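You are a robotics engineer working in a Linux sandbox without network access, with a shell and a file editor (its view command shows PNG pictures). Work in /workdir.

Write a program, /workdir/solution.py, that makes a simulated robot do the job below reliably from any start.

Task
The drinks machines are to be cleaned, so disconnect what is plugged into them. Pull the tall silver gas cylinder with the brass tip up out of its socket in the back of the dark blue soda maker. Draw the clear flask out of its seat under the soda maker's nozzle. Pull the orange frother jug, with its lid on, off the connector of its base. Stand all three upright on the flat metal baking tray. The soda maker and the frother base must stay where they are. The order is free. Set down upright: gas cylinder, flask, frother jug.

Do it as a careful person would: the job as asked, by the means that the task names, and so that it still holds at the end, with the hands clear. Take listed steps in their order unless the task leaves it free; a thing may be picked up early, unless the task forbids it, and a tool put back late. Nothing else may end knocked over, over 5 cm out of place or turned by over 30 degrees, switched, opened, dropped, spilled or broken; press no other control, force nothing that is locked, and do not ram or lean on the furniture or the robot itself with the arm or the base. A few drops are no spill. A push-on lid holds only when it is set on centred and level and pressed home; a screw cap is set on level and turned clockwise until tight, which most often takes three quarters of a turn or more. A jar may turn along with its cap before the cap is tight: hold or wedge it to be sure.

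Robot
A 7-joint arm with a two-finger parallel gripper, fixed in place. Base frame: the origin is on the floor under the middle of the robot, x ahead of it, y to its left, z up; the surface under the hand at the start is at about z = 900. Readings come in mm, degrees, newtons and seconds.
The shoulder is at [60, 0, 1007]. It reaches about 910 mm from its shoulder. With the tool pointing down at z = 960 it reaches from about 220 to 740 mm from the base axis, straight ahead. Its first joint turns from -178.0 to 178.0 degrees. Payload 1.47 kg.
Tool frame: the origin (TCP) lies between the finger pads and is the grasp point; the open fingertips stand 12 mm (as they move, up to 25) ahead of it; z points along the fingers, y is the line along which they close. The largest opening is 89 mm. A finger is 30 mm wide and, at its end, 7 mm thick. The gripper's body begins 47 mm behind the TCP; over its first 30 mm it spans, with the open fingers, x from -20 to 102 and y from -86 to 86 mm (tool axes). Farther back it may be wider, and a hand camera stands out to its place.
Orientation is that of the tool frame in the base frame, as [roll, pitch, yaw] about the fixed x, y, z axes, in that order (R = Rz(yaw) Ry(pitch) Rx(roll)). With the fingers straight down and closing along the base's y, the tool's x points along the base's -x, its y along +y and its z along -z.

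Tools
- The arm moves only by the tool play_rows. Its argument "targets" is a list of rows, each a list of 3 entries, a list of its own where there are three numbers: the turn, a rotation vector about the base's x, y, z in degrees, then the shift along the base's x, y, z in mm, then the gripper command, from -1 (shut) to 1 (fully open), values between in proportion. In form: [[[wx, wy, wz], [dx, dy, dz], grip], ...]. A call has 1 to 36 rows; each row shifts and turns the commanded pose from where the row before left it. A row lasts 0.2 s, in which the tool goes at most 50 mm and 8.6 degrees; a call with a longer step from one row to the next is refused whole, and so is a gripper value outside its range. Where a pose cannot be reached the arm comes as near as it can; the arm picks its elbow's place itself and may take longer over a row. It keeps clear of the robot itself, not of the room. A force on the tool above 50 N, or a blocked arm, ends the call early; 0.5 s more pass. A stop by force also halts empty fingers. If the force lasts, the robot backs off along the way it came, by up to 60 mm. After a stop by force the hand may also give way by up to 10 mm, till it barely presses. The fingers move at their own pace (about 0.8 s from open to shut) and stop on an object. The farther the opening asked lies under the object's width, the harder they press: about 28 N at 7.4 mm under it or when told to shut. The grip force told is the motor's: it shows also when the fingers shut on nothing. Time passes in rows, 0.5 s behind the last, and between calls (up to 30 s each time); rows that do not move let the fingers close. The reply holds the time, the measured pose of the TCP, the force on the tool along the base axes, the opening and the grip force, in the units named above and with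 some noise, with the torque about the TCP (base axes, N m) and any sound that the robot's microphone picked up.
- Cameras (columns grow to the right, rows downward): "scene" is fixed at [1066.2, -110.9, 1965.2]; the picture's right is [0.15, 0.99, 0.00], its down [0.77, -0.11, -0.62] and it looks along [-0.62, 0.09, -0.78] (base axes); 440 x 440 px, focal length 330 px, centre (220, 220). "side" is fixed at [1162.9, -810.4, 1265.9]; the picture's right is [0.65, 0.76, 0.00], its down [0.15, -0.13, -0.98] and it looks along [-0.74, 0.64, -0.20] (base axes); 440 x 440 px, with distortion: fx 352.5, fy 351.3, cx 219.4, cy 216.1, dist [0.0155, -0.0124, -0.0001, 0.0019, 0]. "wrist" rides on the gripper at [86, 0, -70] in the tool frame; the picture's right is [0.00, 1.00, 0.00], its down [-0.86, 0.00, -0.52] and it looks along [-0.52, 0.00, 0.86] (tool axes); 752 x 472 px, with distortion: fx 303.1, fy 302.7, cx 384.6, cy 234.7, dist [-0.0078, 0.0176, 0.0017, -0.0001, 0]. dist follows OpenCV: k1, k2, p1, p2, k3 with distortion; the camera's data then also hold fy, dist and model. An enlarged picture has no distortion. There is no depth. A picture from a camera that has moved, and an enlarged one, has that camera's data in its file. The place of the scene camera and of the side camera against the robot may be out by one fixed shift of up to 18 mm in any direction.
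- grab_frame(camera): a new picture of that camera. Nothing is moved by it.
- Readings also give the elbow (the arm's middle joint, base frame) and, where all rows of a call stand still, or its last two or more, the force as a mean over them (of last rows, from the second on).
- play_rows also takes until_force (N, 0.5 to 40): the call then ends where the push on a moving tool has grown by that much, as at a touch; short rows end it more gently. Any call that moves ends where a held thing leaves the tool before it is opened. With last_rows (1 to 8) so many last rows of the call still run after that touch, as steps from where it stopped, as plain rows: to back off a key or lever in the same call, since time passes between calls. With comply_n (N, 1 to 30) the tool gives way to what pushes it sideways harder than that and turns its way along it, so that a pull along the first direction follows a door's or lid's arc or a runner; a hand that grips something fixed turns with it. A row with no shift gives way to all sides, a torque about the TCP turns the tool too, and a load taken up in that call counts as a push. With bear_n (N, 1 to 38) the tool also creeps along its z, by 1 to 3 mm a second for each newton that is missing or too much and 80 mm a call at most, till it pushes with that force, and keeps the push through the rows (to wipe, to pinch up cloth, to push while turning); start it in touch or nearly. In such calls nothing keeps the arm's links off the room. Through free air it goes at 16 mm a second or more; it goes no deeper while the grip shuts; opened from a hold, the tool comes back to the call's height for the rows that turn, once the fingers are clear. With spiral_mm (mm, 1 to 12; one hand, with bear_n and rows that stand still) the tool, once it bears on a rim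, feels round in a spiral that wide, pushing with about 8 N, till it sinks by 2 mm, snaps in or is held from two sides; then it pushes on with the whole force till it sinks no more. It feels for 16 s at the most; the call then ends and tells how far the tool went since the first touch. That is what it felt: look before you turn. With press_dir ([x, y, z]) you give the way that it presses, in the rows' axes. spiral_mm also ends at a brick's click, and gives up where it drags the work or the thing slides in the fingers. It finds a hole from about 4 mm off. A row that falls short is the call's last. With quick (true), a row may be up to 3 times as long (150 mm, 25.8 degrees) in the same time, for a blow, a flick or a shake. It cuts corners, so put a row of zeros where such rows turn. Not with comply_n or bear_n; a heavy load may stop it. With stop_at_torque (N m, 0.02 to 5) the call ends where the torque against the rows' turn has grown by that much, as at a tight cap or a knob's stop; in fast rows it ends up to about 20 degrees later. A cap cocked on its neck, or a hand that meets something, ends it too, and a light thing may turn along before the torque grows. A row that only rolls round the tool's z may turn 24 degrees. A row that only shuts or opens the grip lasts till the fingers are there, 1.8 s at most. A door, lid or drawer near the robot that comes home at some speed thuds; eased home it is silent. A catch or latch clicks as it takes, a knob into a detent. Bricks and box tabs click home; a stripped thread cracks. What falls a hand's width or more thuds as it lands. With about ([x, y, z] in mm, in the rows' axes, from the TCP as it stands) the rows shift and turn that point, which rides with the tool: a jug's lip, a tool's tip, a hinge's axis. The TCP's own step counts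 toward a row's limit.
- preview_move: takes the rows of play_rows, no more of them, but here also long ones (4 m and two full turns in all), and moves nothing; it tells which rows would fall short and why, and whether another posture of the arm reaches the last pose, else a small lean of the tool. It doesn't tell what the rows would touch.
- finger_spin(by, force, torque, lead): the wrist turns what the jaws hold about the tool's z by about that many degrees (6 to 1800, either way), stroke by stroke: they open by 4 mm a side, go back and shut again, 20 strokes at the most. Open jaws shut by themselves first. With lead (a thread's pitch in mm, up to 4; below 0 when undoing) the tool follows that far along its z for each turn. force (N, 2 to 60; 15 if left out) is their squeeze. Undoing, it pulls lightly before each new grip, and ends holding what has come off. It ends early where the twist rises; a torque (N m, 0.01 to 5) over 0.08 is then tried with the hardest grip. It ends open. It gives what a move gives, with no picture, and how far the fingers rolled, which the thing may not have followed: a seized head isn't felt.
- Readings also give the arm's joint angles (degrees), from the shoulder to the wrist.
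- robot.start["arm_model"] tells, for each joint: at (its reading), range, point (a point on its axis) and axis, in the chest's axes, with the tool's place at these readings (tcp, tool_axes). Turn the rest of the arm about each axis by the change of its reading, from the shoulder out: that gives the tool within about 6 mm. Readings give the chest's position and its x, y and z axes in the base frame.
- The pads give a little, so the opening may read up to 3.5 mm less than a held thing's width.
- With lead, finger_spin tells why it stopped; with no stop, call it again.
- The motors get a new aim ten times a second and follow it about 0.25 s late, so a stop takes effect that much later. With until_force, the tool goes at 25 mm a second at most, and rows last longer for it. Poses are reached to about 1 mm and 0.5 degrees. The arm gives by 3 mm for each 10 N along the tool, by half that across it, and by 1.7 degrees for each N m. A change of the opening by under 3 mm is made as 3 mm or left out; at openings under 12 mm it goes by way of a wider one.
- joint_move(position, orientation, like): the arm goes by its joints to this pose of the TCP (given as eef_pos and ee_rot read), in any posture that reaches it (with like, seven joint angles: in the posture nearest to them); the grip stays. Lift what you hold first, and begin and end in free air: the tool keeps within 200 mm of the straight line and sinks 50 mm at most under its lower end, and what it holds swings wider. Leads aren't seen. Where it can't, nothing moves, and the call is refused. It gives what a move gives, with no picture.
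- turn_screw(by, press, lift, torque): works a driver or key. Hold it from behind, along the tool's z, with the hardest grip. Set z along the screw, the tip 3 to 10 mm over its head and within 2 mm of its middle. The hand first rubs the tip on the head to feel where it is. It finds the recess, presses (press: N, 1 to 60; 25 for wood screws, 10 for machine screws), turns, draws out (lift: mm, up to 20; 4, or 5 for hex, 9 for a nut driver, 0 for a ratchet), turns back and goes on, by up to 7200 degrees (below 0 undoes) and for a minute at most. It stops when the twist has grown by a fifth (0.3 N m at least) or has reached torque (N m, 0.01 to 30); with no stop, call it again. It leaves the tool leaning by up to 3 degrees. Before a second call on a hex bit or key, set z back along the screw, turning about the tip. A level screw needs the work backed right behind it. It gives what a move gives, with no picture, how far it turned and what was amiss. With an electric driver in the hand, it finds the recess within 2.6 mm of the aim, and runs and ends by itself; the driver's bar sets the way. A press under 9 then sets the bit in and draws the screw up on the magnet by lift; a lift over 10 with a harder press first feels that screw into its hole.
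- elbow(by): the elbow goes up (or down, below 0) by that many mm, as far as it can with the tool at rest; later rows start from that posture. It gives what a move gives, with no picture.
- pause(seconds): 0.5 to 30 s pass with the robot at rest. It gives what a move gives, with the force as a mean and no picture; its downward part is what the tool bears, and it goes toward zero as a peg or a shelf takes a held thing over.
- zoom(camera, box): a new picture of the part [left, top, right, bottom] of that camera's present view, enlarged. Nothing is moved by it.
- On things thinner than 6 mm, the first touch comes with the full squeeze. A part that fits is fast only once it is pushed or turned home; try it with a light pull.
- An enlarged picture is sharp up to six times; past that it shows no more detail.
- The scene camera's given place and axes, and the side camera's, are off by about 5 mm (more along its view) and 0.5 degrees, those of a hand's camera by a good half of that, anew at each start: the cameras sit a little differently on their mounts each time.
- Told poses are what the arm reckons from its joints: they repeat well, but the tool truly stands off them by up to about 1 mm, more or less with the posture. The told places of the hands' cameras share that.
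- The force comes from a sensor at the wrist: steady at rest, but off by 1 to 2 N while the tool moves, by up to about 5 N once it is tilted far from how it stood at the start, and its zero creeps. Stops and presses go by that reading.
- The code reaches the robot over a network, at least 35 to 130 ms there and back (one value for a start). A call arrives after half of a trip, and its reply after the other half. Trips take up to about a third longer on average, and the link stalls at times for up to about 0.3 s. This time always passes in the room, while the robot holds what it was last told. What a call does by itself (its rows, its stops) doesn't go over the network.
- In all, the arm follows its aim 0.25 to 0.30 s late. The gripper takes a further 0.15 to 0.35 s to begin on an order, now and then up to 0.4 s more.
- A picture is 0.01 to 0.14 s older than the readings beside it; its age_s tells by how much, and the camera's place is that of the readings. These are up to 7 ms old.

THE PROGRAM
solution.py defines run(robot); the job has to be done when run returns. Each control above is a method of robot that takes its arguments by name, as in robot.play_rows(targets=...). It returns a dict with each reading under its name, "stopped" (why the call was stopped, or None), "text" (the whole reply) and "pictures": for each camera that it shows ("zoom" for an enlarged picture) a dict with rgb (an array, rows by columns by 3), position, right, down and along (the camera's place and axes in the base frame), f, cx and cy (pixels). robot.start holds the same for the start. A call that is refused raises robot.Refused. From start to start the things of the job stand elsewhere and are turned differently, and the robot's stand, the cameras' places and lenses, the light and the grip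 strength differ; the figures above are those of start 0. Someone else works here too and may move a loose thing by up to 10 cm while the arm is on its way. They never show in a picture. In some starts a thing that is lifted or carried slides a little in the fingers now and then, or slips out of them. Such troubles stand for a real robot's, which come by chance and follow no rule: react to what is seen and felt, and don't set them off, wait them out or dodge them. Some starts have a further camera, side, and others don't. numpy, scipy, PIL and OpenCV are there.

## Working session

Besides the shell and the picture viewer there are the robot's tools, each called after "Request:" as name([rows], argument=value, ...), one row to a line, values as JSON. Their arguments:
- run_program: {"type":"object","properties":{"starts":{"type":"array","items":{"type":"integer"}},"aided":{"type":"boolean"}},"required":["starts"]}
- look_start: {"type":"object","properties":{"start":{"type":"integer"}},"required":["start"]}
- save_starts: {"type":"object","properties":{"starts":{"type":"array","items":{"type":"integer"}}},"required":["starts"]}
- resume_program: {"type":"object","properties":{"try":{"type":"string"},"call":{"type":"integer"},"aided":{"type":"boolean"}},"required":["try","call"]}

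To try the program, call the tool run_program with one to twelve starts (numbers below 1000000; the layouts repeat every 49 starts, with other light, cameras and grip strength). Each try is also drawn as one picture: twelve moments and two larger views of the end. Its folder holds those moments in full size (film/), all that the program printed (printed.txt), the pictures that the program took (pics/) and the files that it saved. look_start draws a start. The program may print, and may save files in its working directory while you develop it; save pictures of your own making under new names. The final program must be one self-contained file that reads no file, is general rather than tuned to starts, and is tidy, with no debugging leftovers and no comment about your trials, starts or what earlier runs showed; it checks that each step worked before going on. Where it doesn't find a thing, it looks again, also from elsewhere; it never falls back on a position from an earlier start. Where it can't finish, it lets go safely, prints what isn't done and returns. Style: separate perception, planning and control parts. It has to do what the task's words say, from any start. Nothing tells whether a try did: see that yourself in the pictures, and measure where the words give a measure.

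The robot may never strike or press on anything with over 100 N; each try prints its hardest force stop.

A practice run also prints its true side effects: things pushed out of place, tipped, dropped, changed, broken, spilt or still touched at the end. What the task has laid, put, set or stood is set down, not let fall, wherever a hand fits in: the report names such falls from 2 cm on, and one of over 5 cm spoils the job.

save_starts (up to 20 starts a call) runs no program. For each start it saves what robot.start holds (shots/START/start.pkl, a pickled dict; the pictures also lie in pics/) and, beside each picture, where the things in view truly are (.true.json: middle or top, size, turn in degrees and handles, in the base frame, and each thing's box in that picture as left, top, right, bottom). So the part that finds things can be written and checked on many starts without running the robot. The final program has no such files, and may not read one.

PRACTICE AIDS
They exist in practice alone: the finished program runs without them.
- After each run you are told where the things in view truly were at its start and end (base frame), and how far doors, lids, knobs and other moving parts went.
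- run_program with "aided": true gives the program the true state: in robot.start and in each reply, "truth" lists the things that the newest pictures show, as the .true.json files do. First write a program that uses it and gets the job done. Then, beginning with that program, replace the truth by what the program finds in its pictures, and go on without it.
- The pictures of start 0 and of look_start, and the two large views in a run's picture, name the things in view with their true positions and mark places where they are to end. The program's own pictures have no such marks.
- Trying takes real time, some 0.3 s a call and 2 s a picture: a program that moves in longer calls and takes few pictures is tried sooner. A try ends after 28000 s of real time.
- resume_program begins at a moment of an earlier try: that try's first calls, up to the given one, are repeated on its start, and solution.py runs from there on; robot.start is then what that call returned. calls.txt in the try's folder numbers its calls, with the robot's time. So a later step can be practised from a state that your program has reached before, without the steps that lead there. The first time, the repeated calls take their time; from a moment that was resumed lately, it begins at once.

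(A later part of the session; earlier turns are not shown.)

```bash
cd /workdir && sed -n 900,1350p solution.py
```

```text
        (cluster, obstacle), (a, b) = self.meetings, self.pairs
        outer = paired_distance(centres[:, cluster, 0], self.prisms[obstacle]) - radii[cluster, 0]
        inner = np.linalg.norm(centres[:, a, 0] - centres[:, b, 0], axis=2) - radii[a, 0] - radii[b, 0]
        room = np.minimum(outer.min(axis=1), inner.min(axis=1))
        i, k = np.nonzero(outer - self.spread[cluster] < room[:, None])
        gaps = paired_distance(centres[i, cluster[k]], self.prisms[obstacle[k], None]) - radii[cluster[k]]
        np.minimum.at(room, i, gaps.min(axis=1))
        i, k = np.nonzero(inner - self.spread[a] - self.spread[b] < room[:, None])
        a, b = a[k], b[k]
        gaps = np.linalg.norm(centres[i, a, :, None] - centres[i, b, None], axis=3) - radii[a, :, None] - radii[b, None]
        np.minimum.at(room, i, gaps.min(axis=(1, 2)))
        return room

    def sweep(self, q, moves, margin, leeway=0.0):
        """Predicts straight tool moves and elbow swings from postures, as far as each keeps its margin.

        Gives the postures reached, the part of each move that is made, and a cost that grows with joint
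        travel and tightness. A move that begins inside the margin may not come any closer. `leeway`, in mm
        and degrees, eases the margin and the joints' limits.
        """
        q, moves = np.array(q, float).reshape(-1, 7), np.reshape(moves, (-1, 7))
        pos, rot = self.arm.tool(q)
        stride, rise = 1 / np.ceil(move_length(moves) / 14 + 1e-6), moves[:, 6]
        done, cost, room = np.zeros(len(q)), np.zeros(len(q)), self.clearance(q)
        live = np.arange(len(q))
        while len(live):
            seeds, good, swung = q[live], np.ones(len(live), bool), rise[live] != 0
            if swung.any():
                which = live[swung]
                _, way, gain = self.arm.elbow(q[which])
                stride[which] = np.minimum(7 * gain / np.abs(rise[which]), 1 - done[which])
                seeds[swung] += way * (stride[which] * rise[which] / (gain + 1e-9))[:, None]
                good[swung] = gain > 0.2 / (1 + leeway / 3)
            part = moves[live] * (done[live] + stride[live])[:, None]
            new, solved = self.arm.solve(seeds, pos[live] + part[:, :3], turn(part[:, 3:6]) @ rot[live])
            travel, new_room, play = np.abs(new - q[live]).max(axis=1), self.clearance(new), self.arm.play(new)
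            good &= solved & (travel < 9 + leeway) & (new_room >= np.minimum(margin - leeway, room[live] - 0.05))
            good &= play >= np.minimum(-leeway, self.arm.play(q[live]))
            tight = np.maximum(0, [(50 - new_room) / 20, (17 - new_room) / 2, (8 - play) / 4, travel / 2 - 2.5])
            live = live[good]
            q[live], room[live] = new[good], new_room[good]
            cost[live] += ((1 + travel / 3) * (1 + (tight ** 2).sum(axis=0)))[good]
            done[live] += stride[live]
            live = live[done[live] < 0.9999]
        return q, done.round(3), cost

    def follow(self, q, legs, margin, leeway=0.0):
        """End postures and costs of making moves (n, legs, 7) in turn from n postures; the cost is infinite where one fails."""
        q, total = np.array(q, float).reshape(-1, 7), np.zeros(len(legs))
        for leg in np.swapaxes(legs, 0, 1):
            live = np.isfinite(total) & leg.any(axis=1)
            if live.any():
                q[live], part, cost = self.sweep(q[live], leg[live], margin, leeway)
                total[live] += np.where(part == 1, cost, np.inf)
        return q, total


class Tree:
    """Postures that predicted moves lead to from a set of roots."""

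    WEIGHT = np.array([1.0, 1.0, 0.7, 0.8, 0.5, 0.5, 0.35])

    def __init__(self, roots, costs):
        self.postures, self.costs = np.array(roots, float), np.array(costs, float)
        self.roots, self.paths = list(range(len(roots))), [[] for _ in roots]

    def nearest(self, q):
        """For each posture the node that is near and cheap, and its distance."""
        gaps = np.linalg.norm((q[:, None] - self.postures) * self.WEIGHT, axis=2)
        nodes = np.argmin(gaps + 0.1 * self.costs, axis=1)
        return nodes, gaps[np.arange(len(q)), nodes]

    def grow(self, space, nodes, moves, margin):
        """Adds the places that the moves get to, and gives the new nodes."""
        q, part, cost = space.sweep(self.postures[nodes], moves, margin)
        moves = moves * part[:, None]
        kept = np.nonzero((move_length(moves) > 25) | (np.abs(moves[:, 6]) > 6))[0]
        self.paths += [self.paths[nodes[i]] + [moves[i]] for i in kept]
        self.roots += [self.roots[nodes[i]] for i in kept]
        self.costs = np.r_[self.costs, self.costs[nodes[kept]] + cost[kept] + STOP_COST]
        self.postures = np.vstack([self.postures, q[kept]])
        return np.arange(len(self.paths) - len(kept), len(self.paths))


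class Router:
    """Finds straight tool moves and elbow swings to one of several goals, with two trees grown toward each other.

    The goal's legs must be possible from where the way ends; `leg_space` judges the arm's part in them.
    """

    BATCH = 48

    def __init__(self, space, leg_space, rng, upright=False):
        self.arm, self.space, self.leg_space, self.rng, self.upright = space.arm, space, leg_space, rng, upright

    def judge(self, start, paths, goals):
        """The cost of each path (a list of moves) with its goal's legs; infinite where one can't be made."""
        moves = np.zeros((len(paths), max(map(len, paths)), 7))
        for row, path in zip(moves, paths):
            row[:len(path)] = np.reshape(path, (-1, 7))
        q, cost = self.space.follow(np.tile(start, (len(paths), 1)), moves, MARGIN)
        cost += [goal.cost + STOP_COST * len(path) for goal, path in zip(goals, paths)]
        made = np.nonzero(np.isfinite(cost))[0]
        if len(made):
            cost[made] += 0.5 * self.leg_space.follow(q[made], np.array([goals[i].legs for i in made]), LEG_MARGIN)[1]
        return cost

    def _wander(self, tree, other):
        """Grows a tree toward random postures, most of them on the way to the other tree."""
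        count, rng = self.BATCH, self.rng
        here = tree.postures[rng.integers(len(tree.postures), size=count)]
        mix = rng.uniform(0.2, 1, (count, 1))
        targets = (1 - mix) * here + mix * other.postures[other.nearest(here)[0]]
        targets += rng.normal(0, 60, (count, 7)) * rng.random((count, 1))
        targets[::5] = rng.uniform(self.arm.low, self.arm.high, targets[::5].shape)
        nodes, gaps = tree.nearest(np.clip(targets, self.arm.low, self.arm.high))
        q = tree.postures[nodes]
        step = (targets - q) * np.minimum(1, rng.uniform(30, 100, count) / (gaps + 1))[:, None]
        moves = move_between(*self.arm.tool(q), *self.arm.tool(q + step))
        if self.upright:
            moves[:, 3:5] = 0
        swings = moves[1::6]
        swings[:] = 0
        swings[:, 6] = rng.uniform(-150, 150, len(swings))
        return tree.grow(self.space, nodes, moves, MARGIN + 6)

    def _join(self, ahead, behind, a, b):
        """Whole paths through those pairs of nodes that a move and an elbow swing link: (path, root of behind)."""
        there = behind.postures[b]
        moves = move_between(*self.arm.tool(ahead.postures[a]), *self.arm.tool(there))
        q, part, _ = self.space.sweep(ahead.postures[a], moves, MARGIN)
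        swings = np.zeros_like(moves)
        swings[:, 6] = (self.arm.elbow(there)[0] - self.arm.elbow(q)[0]) * (part == 1)
        swung, made, _ = self.space.sweep(q, swings, MARGIN)
        joins = []
        for i in np.nonzero(part == 1)[0]:
            rest = [-move for move in behind.paths[b[i]][::-1]]
            for posture, swing in ((q[i], []), (swung[i], [swings[i] * made[i]])):
                if np.abs(posture - there[i]).max() < 45 and all(abs(s[6]) > 6 for s in swing):
                    joins.append((ahead.paths[a[i]] + [moves[i]] + swing + rest, behind.roots[b[i]]))
        return joins

    def _vary(self, start, path):
        """The path with a stop or a swing left out, or with its stops shifted a little."""
        rng, stops = self.rng, [[*self.arm.pose(start), 0.0]]
        for move in path:
            if move[6]:
                stops[-1][2] += move[6]
            else:
                stops.append([stops[-1][0] + move[:3], turn(move[3:6]) @ stops[-1][1], 0.0])
        if len(stops) > 2 and rng.random() < 0.6:
            first = rng.integers(1, len(stops) - 1)
            del stops[first:min(first + rng.geometric(0.6), len(stops) - 1)]
        size = rng.random() ** 2
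        for i, stop in enumerate(stops):
            stop[2] *= rng.choice([0, 1, rng.uniform(0.6, 1.4)], p=[0.2, 0.6, 0.2])
            if 0 < i < len(stops) - 1 and rng.random() < 0.5:
                stop[0] = stop[0] + rng.normal(0, 50 * size, 3)
                stop[1] = turn(rng.normal(0, 18 * size, 3) * (UP if self.upright else 1)) @ stop[1]
        path = []
        for stop, after in zip(stops, stops[1:] + [None]):
            path += [np.r_[np.zeros(6), stop[2]]] if abs(stop[2]) > 6 else []
            path += [move_between(*stop[:2], *after[:2])] if after else []
        return path

    def _polish(self, start, path, goal, cost):
        idle = 0
        for _ in range(14):
            if idle == 2 or len(path) == 1:
                break
            paths = [self._vary(start, path) for _ in range(self.BATCH)]
            costs = self.judge(start, paths, [goal] * len(paths))
            idle = 0 if costs.min() < cost - 8 else idle + 1
            if costs.min() < cost:
                path, cost = paths[np.argmin(costs)], costs.min()
        return path, cost

    def route(self, start, goals, rounds=50):
        """The goal chosen, the moves to it and their cost, or None."""
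        if not goals:
            return None
        behind = Tree([goal.posture for goal in goals], [goal.cost + goal.leg_cost for goal in goals])
        ahead, best, spare = Tree([start], [0.0]), (np.inf, None, None), 2
        a, b = np.zeros(self.BATCH, int), self.rng.integers(len(goals), size=self.BATCH)
        for _ in range(rounds):
            joins = self._join(ahead, behind, a, b)
            if joins:
                costs = self.judge(start, [path for path, _ in joins], [goals[root] for _, root in joins])
                path, root = joins[np.argmin(costs)]
                best = min(best, (costs.min(), path, goals[root]), key=lambda way: way[0])
            if np.isfinite(best[0]):
                spare -= 1
                if spare < 0 or len(best[1]) == 1:
                    break
            new_a, new_b = self._wander(ahead, behind), self._wander(behind, ahead)
            a = np.r_[0, new_a, ahead.nearest(behind.postures[new_b])[0]]
            b = np.r_[behind.nearest(ahead.postures[np.r_[0, new_a]])[0], new_b]
        return (best[2], *self._polish(start, best[1], best[2], best[0])) if np.isfinite(best[0]) else None


# A pose to work at: the fingers' opening there, the hold, the thing as it then stands, how much this choice is disliked,
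# and how far the thing leans away from the fingers while it hangs free.
Work = namedtuple("Work", "pos rot opening hold thing cost lean", defaults=[0.0])
# A posture in free room, the legs from it in to the work and out again, and their costs.
Goal = namedtuple("Goal", "posture legs cost leg_cost work")
# One half of a visit: the hand with its load (at the work, and in free room), the things about, and its first move off the work.
Side = namedtuple("Side", "hand free_hand things first")
# A pose on the way; with a rise, a swing of the elbow at that pose.
Stop = namedtuple("Stop", "pos rot rise")
# The stops through free room and those of the legs, the work, the last posture and the cost.
Plan = namedtuple("Plan", "way legs work end cost")
LEGS_IN = 3


def stops_of(pos, rot, moves):
    stops = []
    for move in moves:
        pos, rot = pos + move[:3], turn(move[3:6]) @ rot
        stops.append(Stop(pos, rot, move[6]))
    return stops


def moves_through(pos, rot, stops):
    moves = np.zeros((len(stops), 7))
    for move, stop in zip(moves, stops):
        if stop.rise:
            move[6] = stop.rise
        else:
            move[:], pos, rot = move_between(pos, rot, stop.pos, stop.rot), stop.pos, stop.rot
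    return moves


def following(pose, before, now):
    """A stop or work that was planned for a thing at one place, for the thing at another."""
    return pose._replace(pos=now.place(before.local(pose.pos)), rot=turn(UP * (now.yaw - before.yaw)) @ pose.rot)


class Planner:
    """Turns poses to work at into goals, with the low and tight moves that lead in to them and out again."""

    SLACK, BATCH, FAILED, PATIENCE = 8.0, 64, 1e4, 3
    WAY_SPREAD = ((30, 30, 0, 0, 0, 12, 0), (30, 30, 20, 0, 0, 10, 0))

    def __init__(self, arm, rng):
        self.arm, self.rng = arm, rng
        self.variety, self.blocks, self.good_ways = 1.0, [], deque(maxlen=16)

    def free_space(self, things, hand):
        obstacles = prisms_of(things) + self.blocks + CLUTTER
        return Space(self.arm, obstacles, obstacles, hand)

    def leg_space(self, things, hand, for_hand=True):
        obstacles = prisms_of(things) + self.blocks
        return Space(self.arm, obstacles + CLUTTER[:1], obstacles if for_hand else [], hand, self.SLACK)

    def postures(self, poses, space, margin, seeds=30):
        """Random postures that reach the poses with room to spare, the pose of each, and its room."""
        which = np.repeat(np.arange(len(poses)), seeds)
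        pos, rot = (np.array([pose[k] for pose in poses])[which] for k in (0, 1))
        q, good = self.arm.solve(self.rng.uniform(self.arm.low, self.arm.high, (len(which), 7)), pos, rot, 25)
        good &= self.arm.play(q) > 0
        q, which = q[good], which[good]
        room = np.concatenate([space.clearance(part) for part in np.array_split(q, 1 + len(q) // 200)])
        return q[room > margin], which[room > margin], room[room > margin]

    def looks(self, target, distances, blind, things, hand, shunned):
        """Goals from which the hand camera has a free view of the target, not along a blind bearing nor from a shunned place."""
        others = [thing for thing in things if np.linalg.norm((thing.origin - target)[:2]) > 135]
        rng, obstacles, poses = self.rng, prisms_of(others) + ROBOT_STAND, []
        for azimuth in bearing(target - self.arm.points[0]) + rng.uniform(-75, 75, 500):
            if any(abs(wrapped(azimuth - along)) < 45 for along in blind):
                continue
            dip, camera_up, distance = rng.uniform(25, 70), rng.random() < 0.6, rng.uniform(*distances)
            rot = tool_axes(azimuth, dip + CAMERA_DIP * (-1 if camera_up else 1), camera_up)
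            eye = target - distance * rot @ [-np.sin(np.radians(CAMERA_DIP)), 0, np.cos(np.radians(CAMERA_DIP))]
            pos = eye - rot @ CAMERA_PLACE
            if (self.arm.stretch(pos, rot) < 630 and all(np.linalg.norm(eye - place) > 120 for place in shunned)
                    and prism_distance(np.linspace(eye, target, 20)[:-3], obstacles).min() > 40):
                poses.append((pos, rot, 0.3 * (distance - distances[0])))
        if not poses:
            return []
        q, which, room = self.postures(poses[:90], self.free_space(things, hand), MARGIN + 20, 8)
        return [Goal(posture, np.zeros((0, 7)), poses[i][2] + 2 * max(0, 70 - free), 0, None)
                for posture, i, free in zip(q, which, room)]

    def escape(self, q, space):
        """The shift that gains the most room from a tight place."""
        ways = self.rng.normal(size=(150, 3))
        ways *= 15 / np.linalg.norm(ways, axis=1, keepdims=True)
        postures, rooms = np.tile(q, (len(ways), 1)), []
        for _ in range(5):
            postures = space.sweep(postures, np.pad(ways, ((0, 0), (0, 4))), np.inf)[0]
            rooms.append(space.clearance(postures))
        best = np.argmax(np.sum(rooms, axis=0))
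        return self.arm.pose(postures[best])[0] - self.arm.pose(q)[0]

    def random_ways(self, q, hand):
        """For each posture a level move and a steep one that takes the hand up above the clutter: (n, 2, 7)."""
        rng, count, (pos, rot) = self.rng, len(q), self.arm.tool(q)
        ways, inward = np.zeros((count, 2, 7)), bearing(self.arm.points[0] - pos)
        backward = rng.random(count) < 0.4
        way = np.where(backward, bearing(-rot[:, :, 2]) + rng.normal(0, 25, count), inward + rng.uniform(-150, 150, count))
        reach = rng.uniform(20, 180, count) * (rng.random(count) < 0.7)
        to_radial = wrapped(inward + 180 - bearing(rot[:, :, 2])) * (np.abs(rot[:, 2, 2]) < 0.8)
        lowest = (pos[:, None, 2] + rot[:, 2] @ hand[:, :3].T - hand[:, 3]).min(axis=1)
        rise = np.maximum(0, CLUTTER[0][7] + MARGIN + rng.uniform(8, 130, count) - lowest)
        drift = rise * rng.uniform(0, 1.2, count) * (rng.random(count) < 0.7)
        ways[:, 0, :3] = heading(way) * reach[:, None]
        ways[:, 0, 5] = np.clip(to_radial * rng.uniform(-0.3, 0.8, count), -reach / 2, reach / 2) * (rng.random(count) < 0.7)
        ways[:, 1, :3] = heading(inward + rng.normal(0, 45, count)) * drift[:, None] + UP * rise[:, None]
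        ways[:, 1, 5] = np.clip(to_radial * rng.uniform(-0.2, 0.6, count), -rise / 2, rise / 2) * (rng.random(count) < 0.6)
        return ways

    def ways_out(self, q, side):
        """From each posture a way to free room: its legs (n, 3, 7), end posture and cost, which is infinite where none is found.

        After the side's first move random ways are tried, then, as long as that helps, ways near those that did best.
        """
        rng, space, free = self.rng, self.leg_space(side.things, side.hand), self.free_space(side.things, side.free_hand)
        legs, costs = np.zeros((len(q), 3, 7)), np.full(len(q), np.inf)
        legs[:, 0, :3] = side.first
        off, first_costs = space.follow(q, legs[:, :1], LEG_MARGIN)
        able, ends, tried, idle = np.nonzero(np.isfinite(first_costs))[0], off.copy(), [], 0
        which = rng.choice(able, self.BATCH if len(able) else 0)
        ways = self.random_ways(off[which], side.free_hand)
        ways[:len(self.good_ways)] = np.reshape(self.good_ways, (-1, 2, 7))[:len(ways)]
        while len(able) and idle <= self.variety and len(tried) < 8 * self.BATCH:
            middle, level_part, level_cost = space.sweep(off[which], ways[:, 0], LEG_MARGIN + 1)
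            end, steep_part, steep_cost = space.sweep(middle, ways[:, 1], LEG_MARGIN + 1)
            made = ways * np.column_stack([level_part, steep_part])[..., None]
            reach, drift = np.linalg.norm(made[..., :2], axis=2).T
            lack = MARGIN + 3 - free.clearance(end)
            scores = np.where(lack > 0, self.FAILED + 5 * lack - reach, level_cost + steep_cost + 0.3 * reach + 0.1 * drift)
            for i, way, posture, score in zip(which, made, end, scores):
                if score < min(costs[i], self.FAILED / 2):
                    legs[i, 1:], ends[i], costs[i] = way, posture, score
            if scores.min() < 60:
                break
            idle += bool(tried) and scores.min() > tried[0][0] - 10
            tried = sorted(tried + list(zip(scores, which, ways)), key=lambda entry: entry[0])
            _, which, ways = map(np.array, zip(*(tried[k] for k in rng.integers(6, size=self.BATCH))))
            which = np.where(rng.random(self.BATCH) < 0.3, rng.choice(able, self.BATCH), which)
            ways += rng.normal(0, self.WAY_SPREAD, ways.shape) * rng.random((self.BATCH, 2, 1))
        if np.isfinite(costs).any():
            self.good_ways.append(legs[np.argmin(costs), 1:])
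        return legs, ends, costs

    def visits(self, works, sides, things, wanted=7):
        """Goals at the best of the works; `sides` gives a work's way in (backward) and its way out."""
        works = sorted(works, key=lambda work: work.cost + self.variety * self.rng.uniform(0, 60))[:120]
        if not works:
            return []
        q, which, room = self.postures(works, self.leg_space(things, hand_spheres(40), for_hand=False), LEG_MARGIN + 1, 40)
        order = {i: works[i].cost + 6 * max(0, 40 - room[which == i].max()) + self.variety * self.rng.uniform(0, 30)
                 for i in set(which)}
        goals, served = [], 0
        for i in (sorted(order, key=order.get) * 2)[:45]:
            mine = q[which == i][np.argsort(-np.minimum(room[which == i], 30), kind="stable")[:8]]
            way_in, way_out = sides(works[i])
            legs_out, _, cost_out = self.ways_out(mine, way_out)
            made = np.isfinite(cost_out)
            if not made.any():
                continue
            legs_in, starts, cost_in = self.ways_out(mine[made], way_in)
            for start, a, b, cost in zip(starts, legs_in, legs_out[made], cost_in + cost_out[made]):
                if np.isfinite(cost):
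                    goals.append(Goal(start, np.vstack([-a[::-1], b]), works[i].cost + 0.2 * cost, 0.3 * cost, works[i]))
            served += np.isfinite(cost_in).any()
            if served == wanted:
                break
        return goals

    def plan(self, q, goals, things, hand, upright=False):
        """The way from a posture to the best of the goals, or None."""
        router = Router(self.free_space(things, hand), self.leg_space(things, hand, for_hand=False), self.rng, upright)
        found = router.route(q, goals)
        if not found:
            return None
        goal, moves, cost = found
        stops = stops_of(*self.arm.pose(q), [*moves, *goal.legs])
        end = router.space.follow(q, np.array([[*moves, *goal.legs]]), -np.inf)[0][0]
        return Plan(stops[:len(moves)], stops[len(moves):], goal.work, end, cost)

    def still_free(self, q, plan, things, hand):
        """Whether the rest of a plan can be made from this posture, with a little leeway on the margins."""
        moves = moves_through(*self.arm.pose(q), plan.way + plan.legs)[None]
        q, way_cost = self.free_space(things, hand).follow(q, moves[:, :len(plan.way)], MARGIN, 5)
        leg_cost = self.leg_space(things, hand, for_hand=False).follow(q, moves[:, len(plan.way):], LEG_MARGIN, 4)[1]
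        return np.isfinite(way_cost + leg_cost)[0]

    def picks(self, q, thing, hold, others):
        """Plans, each with another grasp, to take a thing by a hold and bring it out into free room."""
        things, works = others + [thing], grasps(self.arm, thing, hold, others, self.blocks)
        goals = self.visits(works, lambda work: (open_side(work, things), lifting_side(work, others)), others)
        while plan := self.plan(q, goals, things, hand_spheres(max(fit[1] for fit in hold.fits))):
            yield plan
            goals = [goal for goal in goals if goal.work is not plan.work]

    def carry(self, q, grasp, tray, others):
        """A plan to stand the held thing on the tray, keeping it upright all the way."""
        works = [work for spot, cost in tray_spots(self.arm, tray, grasp.thing, others)
                 for work in settings(self.arm, grasp, spot, cost, prisms_of(others) + self.blocks)]
        goals = self.visits(works, lambda work: (lowering_side(work, others), open_side(work, others + [work.thing])), others)
        return self.plan(q, goals, others, loaded_hand(grasp), upright=True)

    def transfer(self, q, thing, tray, others):
        """Plans to pick a thing up and to carry it to the tray: the best of a few, by the safest hold that allows any."""
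        for hold, _ in product(HOLDS[thing.name], range(self.PATIENCE)):
            pairs = [(pick, carry) for pick in islice(self.picks(q, thing, hold, others), 3)
                     if (carry := self.carry(pick.end, pick.work, tray, others))]
            if pairs:
                return min(pairs, key=lambda pair: pair[0].cost + 2 * pair[1].cost)
        return None


def hand_room(hand, places, rot, obstacles):
    """The least clearance of the hand's spheres with the tool at any of these places."""
    centres = hand[:, :3] @ rot.T + np.reshape(places, (-1, 1, 3))
    return (prism_distance(centres, obstacles).min(axis=2) - hand[:, 3]).min()


# A way to hold a thing: the point in its frame and its width there, how far the fingers must draw back to be clear of it,
# how far it may slide down in them, the azimuths of the fingers in its frame, their pitches with the camera up and with it
# down (the best first), and fits: how far the point lies ahead of the TCP, the opening, and how much that is disliked.
Hold = namedtuple("Hold", "point width back sag azimuths pitches_up pitches_down fits")
ALL_ROUND = range(0, 360, 5)
ACROSS_THE_HANDLE = [side * (90 + skew) for skew in np.arange(-5, 31, 2.5) for side in (-1, 1)]
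JUG_HANDLE = Hold((81.5, 0, 78), width=12, back=42, sag=30, azimuths=ACROSS_THE_HANDLE,
                  pitches_up=(34, 32, 36, 40), pitches_down=(), fits=((0, 24, 0), (4, 26, 45), (8, 28, 100), (13, 28, 180)))
FLASK_BODY = Hold((0, 0, 100), width=79, back=40, sag=55, azimuths=ALL_ROUND,
                  pitches_up=(10, 14, 5), pitches_down=(20, 15), fits=((4, 88.5, 0), (8, 88.5, 20)))
FLASK_NECK = Hold((0, 0, 203), width=42, back=32, sag=25, azimuths=ALL_ROUND,
                  pitches_up=(0, 5, -5, 10), pitches_down=(5, 15, 22), fits=((7, 62, 0), (13, 54, 20)))
CYLINDER_BODY = Hold((0, 0, 150), width=60, back=40, sag=105, azimuths=ALL_ROUND,
                     pitches_up=(15, 8, 22, 0, -10), pitches_down=(20, 10, 0, 30), fits=((4, 76, 0), (9, 70, 20)))
CYLINDER_TIP = Hold((0, 0, 288), width=23, back=35, sag=30, azimuths=ALL_ROUND,
                    pitches_up=(20, 35, 5, 50, 65, 80), pitches_down=(20, 35, 5, 50, 65, 80), fits=((6, 44, 0), (15, 34, 20)))
# The holds of each thing, those that bear the most sliding first.
HOLDS = {"frother jug": [JUG_HANDLE, JUG_HANDLE._replace(pitches_up=(20, 27, 45, 50), pitches_down=(30, 40, 50))],
         "flask": [FLASK_BODY, FLASK_BODY._replace(point=(0, 0, 116), sag=40), FLASK_NECK],
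         "gas cylinder": [CYLINDER_BODY, CYLINDER_BODY._replace(point=(0, 0, 195), sag=60), CYLINDER_TIP]}
HOVER = 20.0
# The lift that frees each thing from its seat, and about what it weighs.
LIFTS = {"frother jug": 25, "flask": 15, "gas cylinder": 62}
WEIGHTS = {"frother jug": 4.0, "flask": 1.3, "gas cylinder": 9.5}


def grasps(arm, thing, hold, others, blocks):
    """The poses from which the open hand fits round the thing, and the shut one can lift it."""
    fixed, own, shut, works = prisms_of(others) + blocks, prisms_of([thing]), hand_spheres(hold.width), []
    tilts = [(pitch, camera_up, 8 * rank + 40 * (not camera_up))
```

```bash
cd /workdir && sed -n 1350,1880p solution.py
```

```text
    tilts = [(pitch, camera_up, 8 * rank + 40 * (not camera_up))
             for camera_up, pitches in ((True, hold.pitches_up), (False, hold.pitches_down))
             for rank, pitch in enumerate(pitches)]
    for ahead, opening, cost in hold.fits:
        hand = hand_spheres(opening)
        for azimuth, (pitch, camera_up, dislike) in product(hold.azimuths, tilts):
            rot = tool_axes(thing.yaw + azimuth, pitch, camera_up)
            pos = thing.place(hold.point) - ahead * rot[:, 2]
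            stretch = arm.stretch(pos, rot)
            if stretch < 647:
                room = hand_room(hand, [pos - back * rot[:, 2] for back in (0, 10, 20, 35)], rot, fixed + own)
                lifted = hand_room(shut, [pos + LIFTS[thing.name] * UP], rot, fixed)
                lever = abs(hold.point[0] * np.cos(np.radians(azimuth)))
                if room > 1.2 and lifted > 2.5:
                    works.append(Work(pos, rot, opening, hold, thing,
                                      cost + dislike + 2 * lever + 12 * max(0, 10 - min(room, lifted)) + max(0, stretch - 600)))
    return works


def hanging(work):
    return Leaning(work.thing, work.thing.place(work.hold.point), heading(bearing(work.rot[:, 2])), work.lean)


def loaded_hand(work, sagged=True):
    """The spheres of the hand and its load, with or without room for the load to slide down."""
    load = load_spheres(hanging(work), work.pos, work.rot)
    slid = [load[0] - np.r_[share * work.hold.sag * work.rot[2], 0] for share in (0.5, 1) if sagged]
    righted = [load_spheres(work.thing, work.pos, work.rot)] if work.lean else []
    return np.vstack([hand_spheres(work.hold.width), load, *slid, *righted])


def righting(work):
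    """Shifts of the tool from the work's pose, from where its load first touches down till that has rolled upright on its rim."""
    ahead, leans = heading(bearing(work.rot[:, 2])), np.linspace(work.lean, 0, 1 + int(np.ceil(abs(work.lean) / 12)))
    lever = work.thing.place(work.hold.point) - work.thing.origin - np.sign(work.lean) * foot_radius(work.thing) * ahead
    return turn(leans[:, None] * np.cross(UP, ahead)) @ lever - lever


def open_side(work, things):
    hand = hand_spheres(work.opening)
    return Side(hand, hand, things, -work.hold.back * work.rot[:, 2])


def lifting_side(work, others):
    return Side(loaded_hand(work, sagged=False), loaded_hand(work), others, UP * LIFTS[work.thing.name])


def lowering_side(work, others):
    return Side(loaded_hand(work), loaded_hand(work), others, righting(work)[0] + UP * (work.hold.sag + HOVER))


# From the frother base: the socket rail that it is plugged into, and room for what stands behind and beside the machines.
ROUND_THE_FROTHER = [prism(-175, 412, 0, 31, 500, 0, 0, TABLE + 114), prism(455, 480, 0, 300, 500, 53, 0, TABLE + 145),
                     prism(610, 275, 0, 300, 500, 125, 0, TABLE + 170), prism(360, 665, 0, 500, 500, 0, 0, TABLE + 160),
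                     prism(430, -830, 0, 300, 300, 0, 0, TABLE + 100), prism(560, -300, 0, 300, 300, 0, 0, TABLE + 130)]


def far_corner(arm, tray):
    """The signs of the tray's own axes that lead away from the robot."""
    return -np.sign(tray.local(arm.points[0])[:2])


def surroundings(arm, things, sought=()):
    """Blocks that bound the clearings in which the hand may go low, and cover the counter while a tall thing is unfound."""
    unfound = [thing for thing in sought if thing.name not in things and thing.name not in SEATS]
    blocks = [prism(1290, 0, 0, 1000, 2000, 0, 0, max(part[7] for part in prisms_of(unfound)))] if unfound else []
    if tray := things.get("tray"):
        u, v = far_corner(arm, tray) * (TRAY_HALF + 330)
        blocks += [prism(*tray.place([u, 0, 0])[:2], tray.yaw, 300, 600, 0, 0, TABLE + 110),
                   prism(*tray.place([0, v, 0])[:2], tray.yaw, 600, 300, 0, 0, TABLE + 35)]
    if base := things.get("frother base"):
        blocks += [block + prism(base.x, base.y, 0, 0, 0, 0, 0, 0) for block in ROUND_THE_FROTHER]
    return blocks


def floor_left(tray, thing):
    """How far the foot of a thing is from the edge of the tray's floor, across and along the tray."""
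    return TRAY_HALF - np.abs(tray.local(thing.origin)[:2]) - foot_radius(thing)


def tray_spots(arm, tray, thing, others):
    """Places on the tray with their costs. It is filled from its far end, which is kept for the bulky jug."""
    standing = [other for other in others if other.name in HOLDS and floor_left(tray, other).min() > 0]
    rank = 0 if thing.name == "frother jug" else 1 + sum(other.name != "frother jug" for other in standing)
    slot = far_corner(arm, tray) * ((-20, 112), (25, -12), (-50, -105))[rank]
    half = floor_left(tray, replace(thing, x=tray.x, y=tray.y)) - 22
    for local in half * np.array(list(product(np.linspace(-1, 1, 5), np.linspace(-1, 1, 9)))):
        spot = tray.place([*local, TRAY_FLOOR])
        crowding = sum(3 * max(0, 135 - np.linalg.norm(other.origin - spot)) for other in standing)
        yield spot, np.linalg.norm(local - slot) + crowding


def settings(arm, grasp, spot, cost, obstacles):
    """The poses at which the held thing stands on the spot, turned any way."""
    hand, works = loaded_hand(grasp), []
    for spin in range(-180, 180, 10):
        thing = grasp.thing.moved(spot - grasp.thing.origin, spin)
        pos, rot = following(grasp, grasp.thing, thing)[:2]
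        stretch = arm.stretch(pos, rot)
        if stretch < 635 and (room := hand_room(hand, [pos, pos + grasp.hold.sag * UP], rot, obstacles)) > 12:
            works.append(grasp._replace(pos=pos, rot=rot, thing=thing, cost=cost + 3 * max(0, 40 - room) + max(0, stretch - 580)))
    return works


# =============================================================================
# Control
# =============================================================================

FREE_PACE, LEG_PACE, FINE_PACE, TOUCH_PACE, ROLL_PACE = 44.0, 18.0, 5.0, 3.5, 2.0
BUMP = 6.0


class Setback(Exception):
    """A step didn't go as planned."""


class Driver:
    """The robot's readings and its plain motions."""

    FULL_OPENING, ELBOW_SHORTFALL = 89.0, 4.0

    def __init__(self, robot):
        self.robot, self.grip = robot, 1.0
        self._read(robot.start)

    def _read(self, reply):
        self.q, self.pos = np.array(reply["joint angles"]), np.array(reply["eef_pos"])
        self.rot = Rotation.from_euler("xyz", reply["ee_rot"], degrees=True).as_matrix()
        self.force, self.width = np.array(reply["ft_force"]), reply["gripper_width"]
        return reply.get("stopped")

    def _call(self, control, **arguments):
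        try:
            return self._read(getattr(self.robot, control)(**arguments))
        except self.robot.Refused as refusal:
            raise Setback(refusal) from None

    def move(self, move, pace, **feel):
        """Makes a straight move, eased in and out, or an elbow swing. Tells why it was stopped, if it was."""
        if move[6]:
            return self._call("elbow", by=float(move[6] + np.sign(move[6]) * self.ELBOW_SHORTFALL))
        count = max(2, int(np.ceil(1.35 * move_length(move * [1, 1, 1, 1.4, 1.4, 1.4, 1]) / pace)))
        times = (np.arange(count) + 0.5) / count
        shares = np.minimum(1, 4 * np.minimum(times, 1 - times))
        for part in np.array_split(shares / shares.sum(), 1 + (count - 1) // 36):
            rows = [[(share * move[3:6]).tolist(), (share * move[:3]).tolist(), self.grip] for share in part]
            stopped = self._call("play_rows", targets=rows, **feel)
            if stopped:
                return stopped
        return None

    def fingers(self, opening):
        self.grip = 2 * opening / self.FULL_OPENING - 1
        self._call("play_rows", targets=3 * [[[0, 0, 0], [0, 0, 0], self.grip]])

    def steady_force(self):
        self._call("pause", seconds=0.5)
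        return self.force

    def picture(self, camera):
        return self.robot.grab_frame(camera=camera)["pictures"][camera]


@dataclass
class Load:
    """A thing in the hand: how it was grasped, what it came from, and the ways back there and away from there."""

    grasp: Work
    source: Thing
    taken_at: np.ndarray
    way_off: list
    trail: list
    weight: float = 0.0
    attempts: int = 0
    carry: Plan = None

    @property
    def name(self):
        return self.grasp.thing.name

    def thing_at(self, pos, rot):
        """The thing as it is held with the tool at this pose, if it hasn't slid."""
        turned = self.grasp.thing.moved(0 * UP, bearing(rot[:, 1]) - bearing(self.grasp.rot[:, 1]))
        return turned.moved(pos - following(self.grasp, self.grasp.thing, turned).pos)


class Job:
    """Takes one step after another, each chosen by what is known of the things at that moment."""

    BODIES = (Thing("tray", 0, 0), Thing("citrus press", 0, 0), Thing("soda maker", 0, 0, seated=("flask", "gas cylinder")),
              Thing("frother base", 0, 0, seated=("frother jug",)))
    STEPS, TRIES, DELIVERIES, LOOKS = 100, 8, 14, 5

    def __init__(self, robot):
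        self.driver, self.arm, self.rng = Driver(robot), Arm(robot.start), np.random.default_rng(0)
        self.tracker, self.planner = Tracker(), Planner(self.arm, self.rng)
        self.load, self.way_out, self.sought = None, [], list(self.BODIES)
        self.tries, self.looks, self.viewpoints, self.checked = Counter(), Counter(), [], False
        self.cameras = sorted(robot.start["pictures"])
        self.search([self.view(camera, robot.start["pictures"][camera]) for camera in self.cameras])

    def run(self):
        for _ in range(self.STEPS):
            try:
                if not self.step():
                    break
            except Setback as setback:
                print(f"Setback: {setback}.")
        self.let_go_safely()
        left = [name for name in HOLDS if not self.is_done(name)]
        print(f"Not done: {', '.join(left)} not stood on the tray." if left else "All three things stand on the tray.")

    def step(self):
        """Does what comes next. False when nothing is left that can be done."""
        self.get_clear()
        due = [name for name in HOLDS if self.tracker.holder(name) and not self.is_done(name) and self.tries[name] < self.TRIES]
        due.sort(key=lambda name: (not self.on_tray(name), self.tries[name] // 2))
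        if self.load:
            self.deliver()
        elif self.sought:
            self.look_around()
        elif "tray" not in self.tracker.things:
            return False
        elif due and not self.tracker.close_views["tray"] and self.looks["tray"] < self.LOOKS:
            self.make_sure("tray")
        elif due and (self.on_tray(due[0]) or not self.tracker.well_known(due[0])):
            self.make_sure(due[0])
        elif due:
            self.fetch(due[0])
        elif not self.checked:
            self.checked = True
            self.inspect("tray")
        else:
            return False
        return True

    def on_tray(self, name):
        things = self.tracker.things
        return name in things and "tray" in things and floor_left(things["tray"], things[name]).min() > -3

    def is_done(self, name):
        """Whether a thing has been seen from close by standing on the tray."""
        return self.on_tray(name) and self.tracker.close_views[name] > 0

    def obstacles(self):
        return self.tracker.members(without="tray")

    def hand(self):
        return loaded_hand(self.load.grasp) if self.load else hand_spheres(max(self.driver.width, 20))

    # Looking

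    def view(self, camera, picture=None):
        return View(camera, picture or self.driver.picture(camera), self.arm.bulk(self.driver.q, self.hand()))

    def search(self, views):
        self.sought = [thing for thing in self.sought if not self.tracker.find(thing, views)]
        self.take_in(views)

    def take_in(self, views):
        """Updates what is known from the views, and gives the names of the things that have been moved."""
        moved = [name for view in views for name in self.tracker.update(view)]
        self.planner.blocks = surroundings(self.arm, self.tracker.things, self.sought)
        return moved

    def watch(self, cameras=("scene", "wrist")):
        return self.take_in([self.view(camera) for camera in cameras])

    def look_at(self, target, distances, blind=()):
        """Brings the hand camera to a new place from which it sees the target."""
        things, hand = self.obstacles(), self.hand()
        goals = self.planner.looks(target, distances, blind, things, hand, self.viewpoints[-2:])
        plan = self.planner.plan(self.driver.q, goals, things, hand)
        if not plan:
            raise Setback("no way to a place to look from")
        self.travel(plan)
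        self.viewpoints.append(self.driver.pos + self.driver.rot @ CAMERA_PLACE)

    def inspect(self, name):
        middle = {"soda maker": (-55, 0, 200), "frother base": (0, 0, 70), "gas cylinder": (0, 0, 150)}.get(name, (0, 0, 60))
        thing = self.tracker.things[name]
        handle_behind = [thing.yaw] if "frother jug" in (name, *thing.seated) else []
        self.look_at(thing.place(middle), (290, 470), handle_behind)

    def make_sure(self, name):
        """Takes a close look at a thing or its machine; what several looks don't bear out is sought anew."""
        self.looks[name] += 1
        if self.looks[name] % self.LOOKS:
            self.inspect(self.tracker.holder(name).name)
        else:
            self.tries[name] += 3
            self.sought.append(self.tracker.holder(name))

    def look_around(self):
        """Looks from another place for the things that are sought, and gives them up after some such looks."""
        self.looks["counter"] += 1
        if self.looks["counter"] > self.LOOKS:
            print(f"Not found: {', '.join(thing.name for thing in self.sought)}.")
            self.sought = []
        elif self.sought[0].name in SEATS:
            self.look_at(np.r_[self.sought[0].origin[:2], TABLE + 80], (380, 600))
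        else:
            self.look_at(np.array([520, (-350, 350, 0)[self.looks["counter"] % 3], TABLE + 100]), (450, 750))
        self.search([self.view(camera) for camera in self.cameras])
        if not self.sought:
            self.looks["counter"] = 0

    # Moving

    def go(self, stop, pace, guard=None):
        """Moves to a stop, and checks that the hand got there and still has what it held."""
        driver = self.driver
        move = moves_through(driver.pos, driver.rot, [stop])[0]
        feel = {"until_force": guard} if guard else {}
        stopped = driver.move(move, pace, **feel) if stop.rise or move_length(move) > 3 else None
        self.check_load()
        if stopped:
            raise Setback(stopped.split(";")[0])
        if move_length(move_between(driver.pos, driver.rot, stop.pos, stop.rot)) > 15:
            raise Setback("the arm fell short of a pose")

    def go_on(self, stop, pace, guard=None):
        """Moves to a stop, and notes the way back for the load."""
        if self.load:
            self.load.trail.append(Stop(self.driver.pos, self.driver.rot, -stop.rise))
        self.go(stop, pace, guard)

    def shifted(self, shift):
        return Stop(self.driver.pos + shift, self.driver.rot, 0)

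    def still_free(self, plan):
        return self.planner.still_free(self.driver.q, plan, self.obstacles(), self.hand())

    def travel(self, plan):
        """Follows a plan's way through free room, checking at each stop that the rest can still be made, and looks at its end."""
        while plan.way:
            if not self.still_free(plan):
                raise Setback("the planned way is no longer free")
            stop, plan = plan.way[0], plan._replace(way=plan.way[1:])
            self.go_on(stop, FREE_PACE)
        self.watch_still()

    def watch_still(self):
        moved = self.watch()
        if moved:
            raise Setback(f"the {moved[0]} has been moved")

    def go_in(self, stop, pace):
        """Makes a leg toward the work, and keeps its beginning as a stop of the way out."""
        if move_length(move_between(self.driver.pos, self.driver.rot, stop.pos, stop.rot)) > 4:
            self.way_out.insert(0, self.shifted(0))
            self.go(stop, pace, BUMP)
            self.watch_still()

    def get_clear(self):
        """Leaves the work by its way out, and draws away from whatever is still too near."""
        while self.way_out:
            self.go(self.way_out.pop(0), LEG_PACE, BUMP)
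        space = self.planner.free_space(self.obstacles(), self.hand())
        doubts = [self.tracker.doubt(name) for name in ("citrus press", "soda maker") if name in self.tracker.things]
        if space.clearance(self.driver.q)[0] < min(MARGIN - 5 + 2 * max(doubts, default=10), 35):
            self.go(self.shifted(self.planner.escape(self.driver.q, space)), LEG_PACE, BUMP)

    # Taking and setting down

    def check_load(self):
        """Notes it when the fingers have shut on nothing: over its place the load is back there, else it is sought."""
        if not self.load or self.driver.width > 5:
            return
        load, self.load = self.load, None
        self.driver.fingers(load.grasp.opening)
        if np.linalg.norm((self.driver.pos - load.taken_at)[:2]) < 15:
            self.tracker.relocate(load.source)
            self.way_out = list(load.way_off)
        else:
            self.sought.append(load.thing_at(self.driver.pos, self.driver.rot))
        raise Setback(f"the {load.name} slipped out of the fingers")

    def fetch(self, name):
        """Takes a thing off its place and brings it out into free room."""
        source, others = self.tracker.holder(name), [thing for thing in self.obstacles() if thing.name != name]
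        self.tries[name] += 1
        self.looks[name], self.checked, self.planner.variety = 0, False, max(1, self.tries[name] - 1)
        plans = self.planner.transfer(self.driver.q, source.member(name), self.tracker.things["tray"], others)
        if not plans:
            raise Setback(f"no way found to bring the {name} to the tray")
        plan, carry = plans
        self.driver.fingers(plan.work.opening)
        self.travel(plan)
        for leg, pace in zip(plan.legs, (LEG_PACE, LEG_PACE, FINE_PACE)):
            now = self.tracker.holder(name)
            if np.linalg.norm(following(plan.work, source, now).pos - plan.work.pos) > 10 or abs(now.yaw - source.yaw) > 5:
                raise Setback(f"the {name} isn't where it was taken to be")
            self.go_in(following(leg, source, now), pace)
        self.grip(plan.work._replace(pos=self.driver.pos, rot=self.driver.rot, thing=now.member(name)))
        self.load.carry = carry
        self.draw_out([following(leg, source, now) for leg in plan.legs[LEGS_IN:]])

    def grip(self, grasp):
        name, unloaded = grasp.thing.name, self.driver.steady_force()
        self.driver.fingers(0)
        if not -7 < self.driver.width - grasp.hold.width < 5:
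            self.driver.fingers(grasp.opening)
            self.tracker.relocate(self.tracker.holder(name))
            raise Setback(f"the fingers didn't close on the {name}")
        self.load, self.way_out = Load(grasp, self.tracker.holder(name), grasp.pos, self.way_out, [], unloaded[2]), []
        self.tracker.take(name)

    def draw_out(self, legs):
        """Lifts the load off its seat and takes it out along the legs; what snags is put back."""
        load, expected = self.load, WEIGHTS[self.load.name]
        self.way_out = list(legs)
        try:
            self.go_on(self.way_out.pop(0), FINE_PACE, min(38, expected + 7 * self.tries[load.name]))
            load.weight -= self.driver.steady_force()[2]
            if load.weight > 1.5 * expected + 3:
                raise Setback(f"more than the {load.name} hangs on the hand")
            if load.weight < 0.5 * expected:
                raise Setback(f"the {load.name} hasn't come off its seat")
            self.go_on(self.way_out.pop(0), LEG_PACE, BUMP)
            self.go_on(self.way_out.pop(0), LEG_PACE)
        except Setback:
            if self.load:
                self.put_back()
            raise

    def put_back(self):
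        """Takes the load back the way it came and lets go of it there."""
        load, trail = self.load, self.load.trail[::-1]
        try:
            for stop in trail[:-1]:
                self.go(stop, LEG_PACE, BUMP)
        finally:
            if self.load:
                self.lower(self.driver.pos[2] - load.taken_at[2] + 5)
                self.release(load.way_off)
                self.tracker.relocate(load.source)

    def lower(self, depth):
        """Lowers the load, by `depth` at most, till what is under it bears its weight. Tells whether that happened."""
        driver, bottom = self.driver, self.driver.pos[2] - depth
        hanging, borne = driver.steady_force()[2], 0.0
        for _ in range(30):
            if borne > min(self.load.weight, WEIGHTS[self.load.name]) + 1 or driver.pos[2] < bottom + 1:
                break
            if borne < 0.5 and not driver.move(shift_by(UP * (bottom - driver.pos[2])), TOUCH_PACE, until_force=2.5):
                return False
            driver.move(shift_by(-0.8 * UP), TOUCH_PACE)
            borne = driver.steady_force()[2] - hanging
        return borne > 0.5

    def release(self, way_out):
        self.driver.fingers(self.load.grasp.opening)
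        self.load, self.way_out = None, list(way_out)

    def check_hang(self, degrees, mm):
        """Looks how the jug, which only its handle holds, hangs in the fingers; if it has swung it is taken as it now is."""
        driver, grasp = self.driver, self.load.grasp
        if grasp.thing.name != "frother jug":
            return
        view = View("wrist", driver.picture("wrist"), self.arm.bulk(driver.q, hand_spheres(grasp.hold.width)))
        view.correct(self.tracker.errors["wrist"])
        before = self.load.thing_at(driver.pos, driver.rot)
        jug, point, lean, rating = view.hang(before, grasp.hold.point, heading(bearing(driver.rot[:, 2])))
        if rating > Tracker.FAIR and (abs(lean - grasp.lean) > degrees or np.linalg.norm((jug.origin - before.origin)[:2]) > mm):
            hold = grasp.hold._replace(point=point)
            self.load.grasp = grasp._replace(pos=driver.pos, rot=driver.rot, hold=hold, thing=jug, lean=lean)
            raise Setback("the frother jug has swung in the fingers")

    def deliver(self):
        """Carries the load to the tray and stands it there, or takes it back after several attempts."""
        load, tray = self.load, self.tracker.things["tray"]
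        plan, load.carry = load.carry, None
        load.attempts += 1
        if load.attempts > self.DELIVERIES:
            self.tries[load.name] += 3
            return self.put_back()
        if not plan or not self.still_free(plan) or floor_left(tray, plan.work.thing).min() < 12:
            self.planner.variety = max(1, load.attempts - 1)
            plan = self.planner.carry(self.driver.q, load.grasp, tray, self.obstacles())
        if not plan:
            raise Setback(f"no way found to bring the {load.name} to the tray")
        self.travel(plan)
        self.check_hang(18, 30)
        for leg in plan.legs[:LEGS_IN - 1]:
            self.go_in(leg, LEG_PACE)
        self.set_down(plan)

    def set_down(self, plan):
        """Lowers the load onto the tray, rolls it upright there if it leans, and lets go."""
        load, arc = self.load, righting(plan.work)
        self.way_out.insert(0, self.shifted(0))
        touched = self.lower(self.driver.pos[2] - plan.work.pos[2] - arc[0, 2] + 8)
        self.check_load()
        if not touched:
            raise Setback(f"the {load.name} didn't touch down on the tray's floor")
        self.roll_upright(arc)
        self.check_hang(24, 50)
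        self.watch_still()
        thing = replace(load.thing_at(self.driver.pos, self.driver.rot), foot=TABLE + TRAY_FLOOR)
        if floor_left(self.tracker.things["tray"], thing).min() < 3:
            raise Setback("the tray isn't where it was taken to be")
        lift = self.driver.pos - plan.work.pos
        self.release([leg._replace(pos=leg.pos + lift) for leg in plan.legs[LEGS_IN:]])
        self.tracker.put(thing, 7, 8)
        self.get_clear()
        self.watch()

    def roll_upright(self, arc):
        """Draws a leaning load along its arc. Where that is nearly level, the rim is pressed down lest it slide along."""
        end = self.driver.pos - arc[0] + 4 * UP
        for shift, place in zip(np.diff(arc, axis=0), arc[1:]):
            if -shift[2] > 0.35 * np.linalg.norm(shift):
                self.go(Stop(end + place, self.driver.rot, 0), TOUCH_PACE, 25)
            elif stopped := self.driver.move(shift_by(shift), ROLL_PACE, bear_n=15, press_dir=[0, 0, -1]):
                raise Setback(stopped.split(";")[0])
        self.load.grasp = self.load.grasp._replace(lean=0.0)

    def let_go_safely(self):
        for _ in range(4):
            try:
                self.get_clear()
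                if self.load:
                    self.put_back()
                return self.get_clear()
            except Setback as setback:
                print(f"Setback: {setback}.")


def run(robot):
    Job(robot).run()
```

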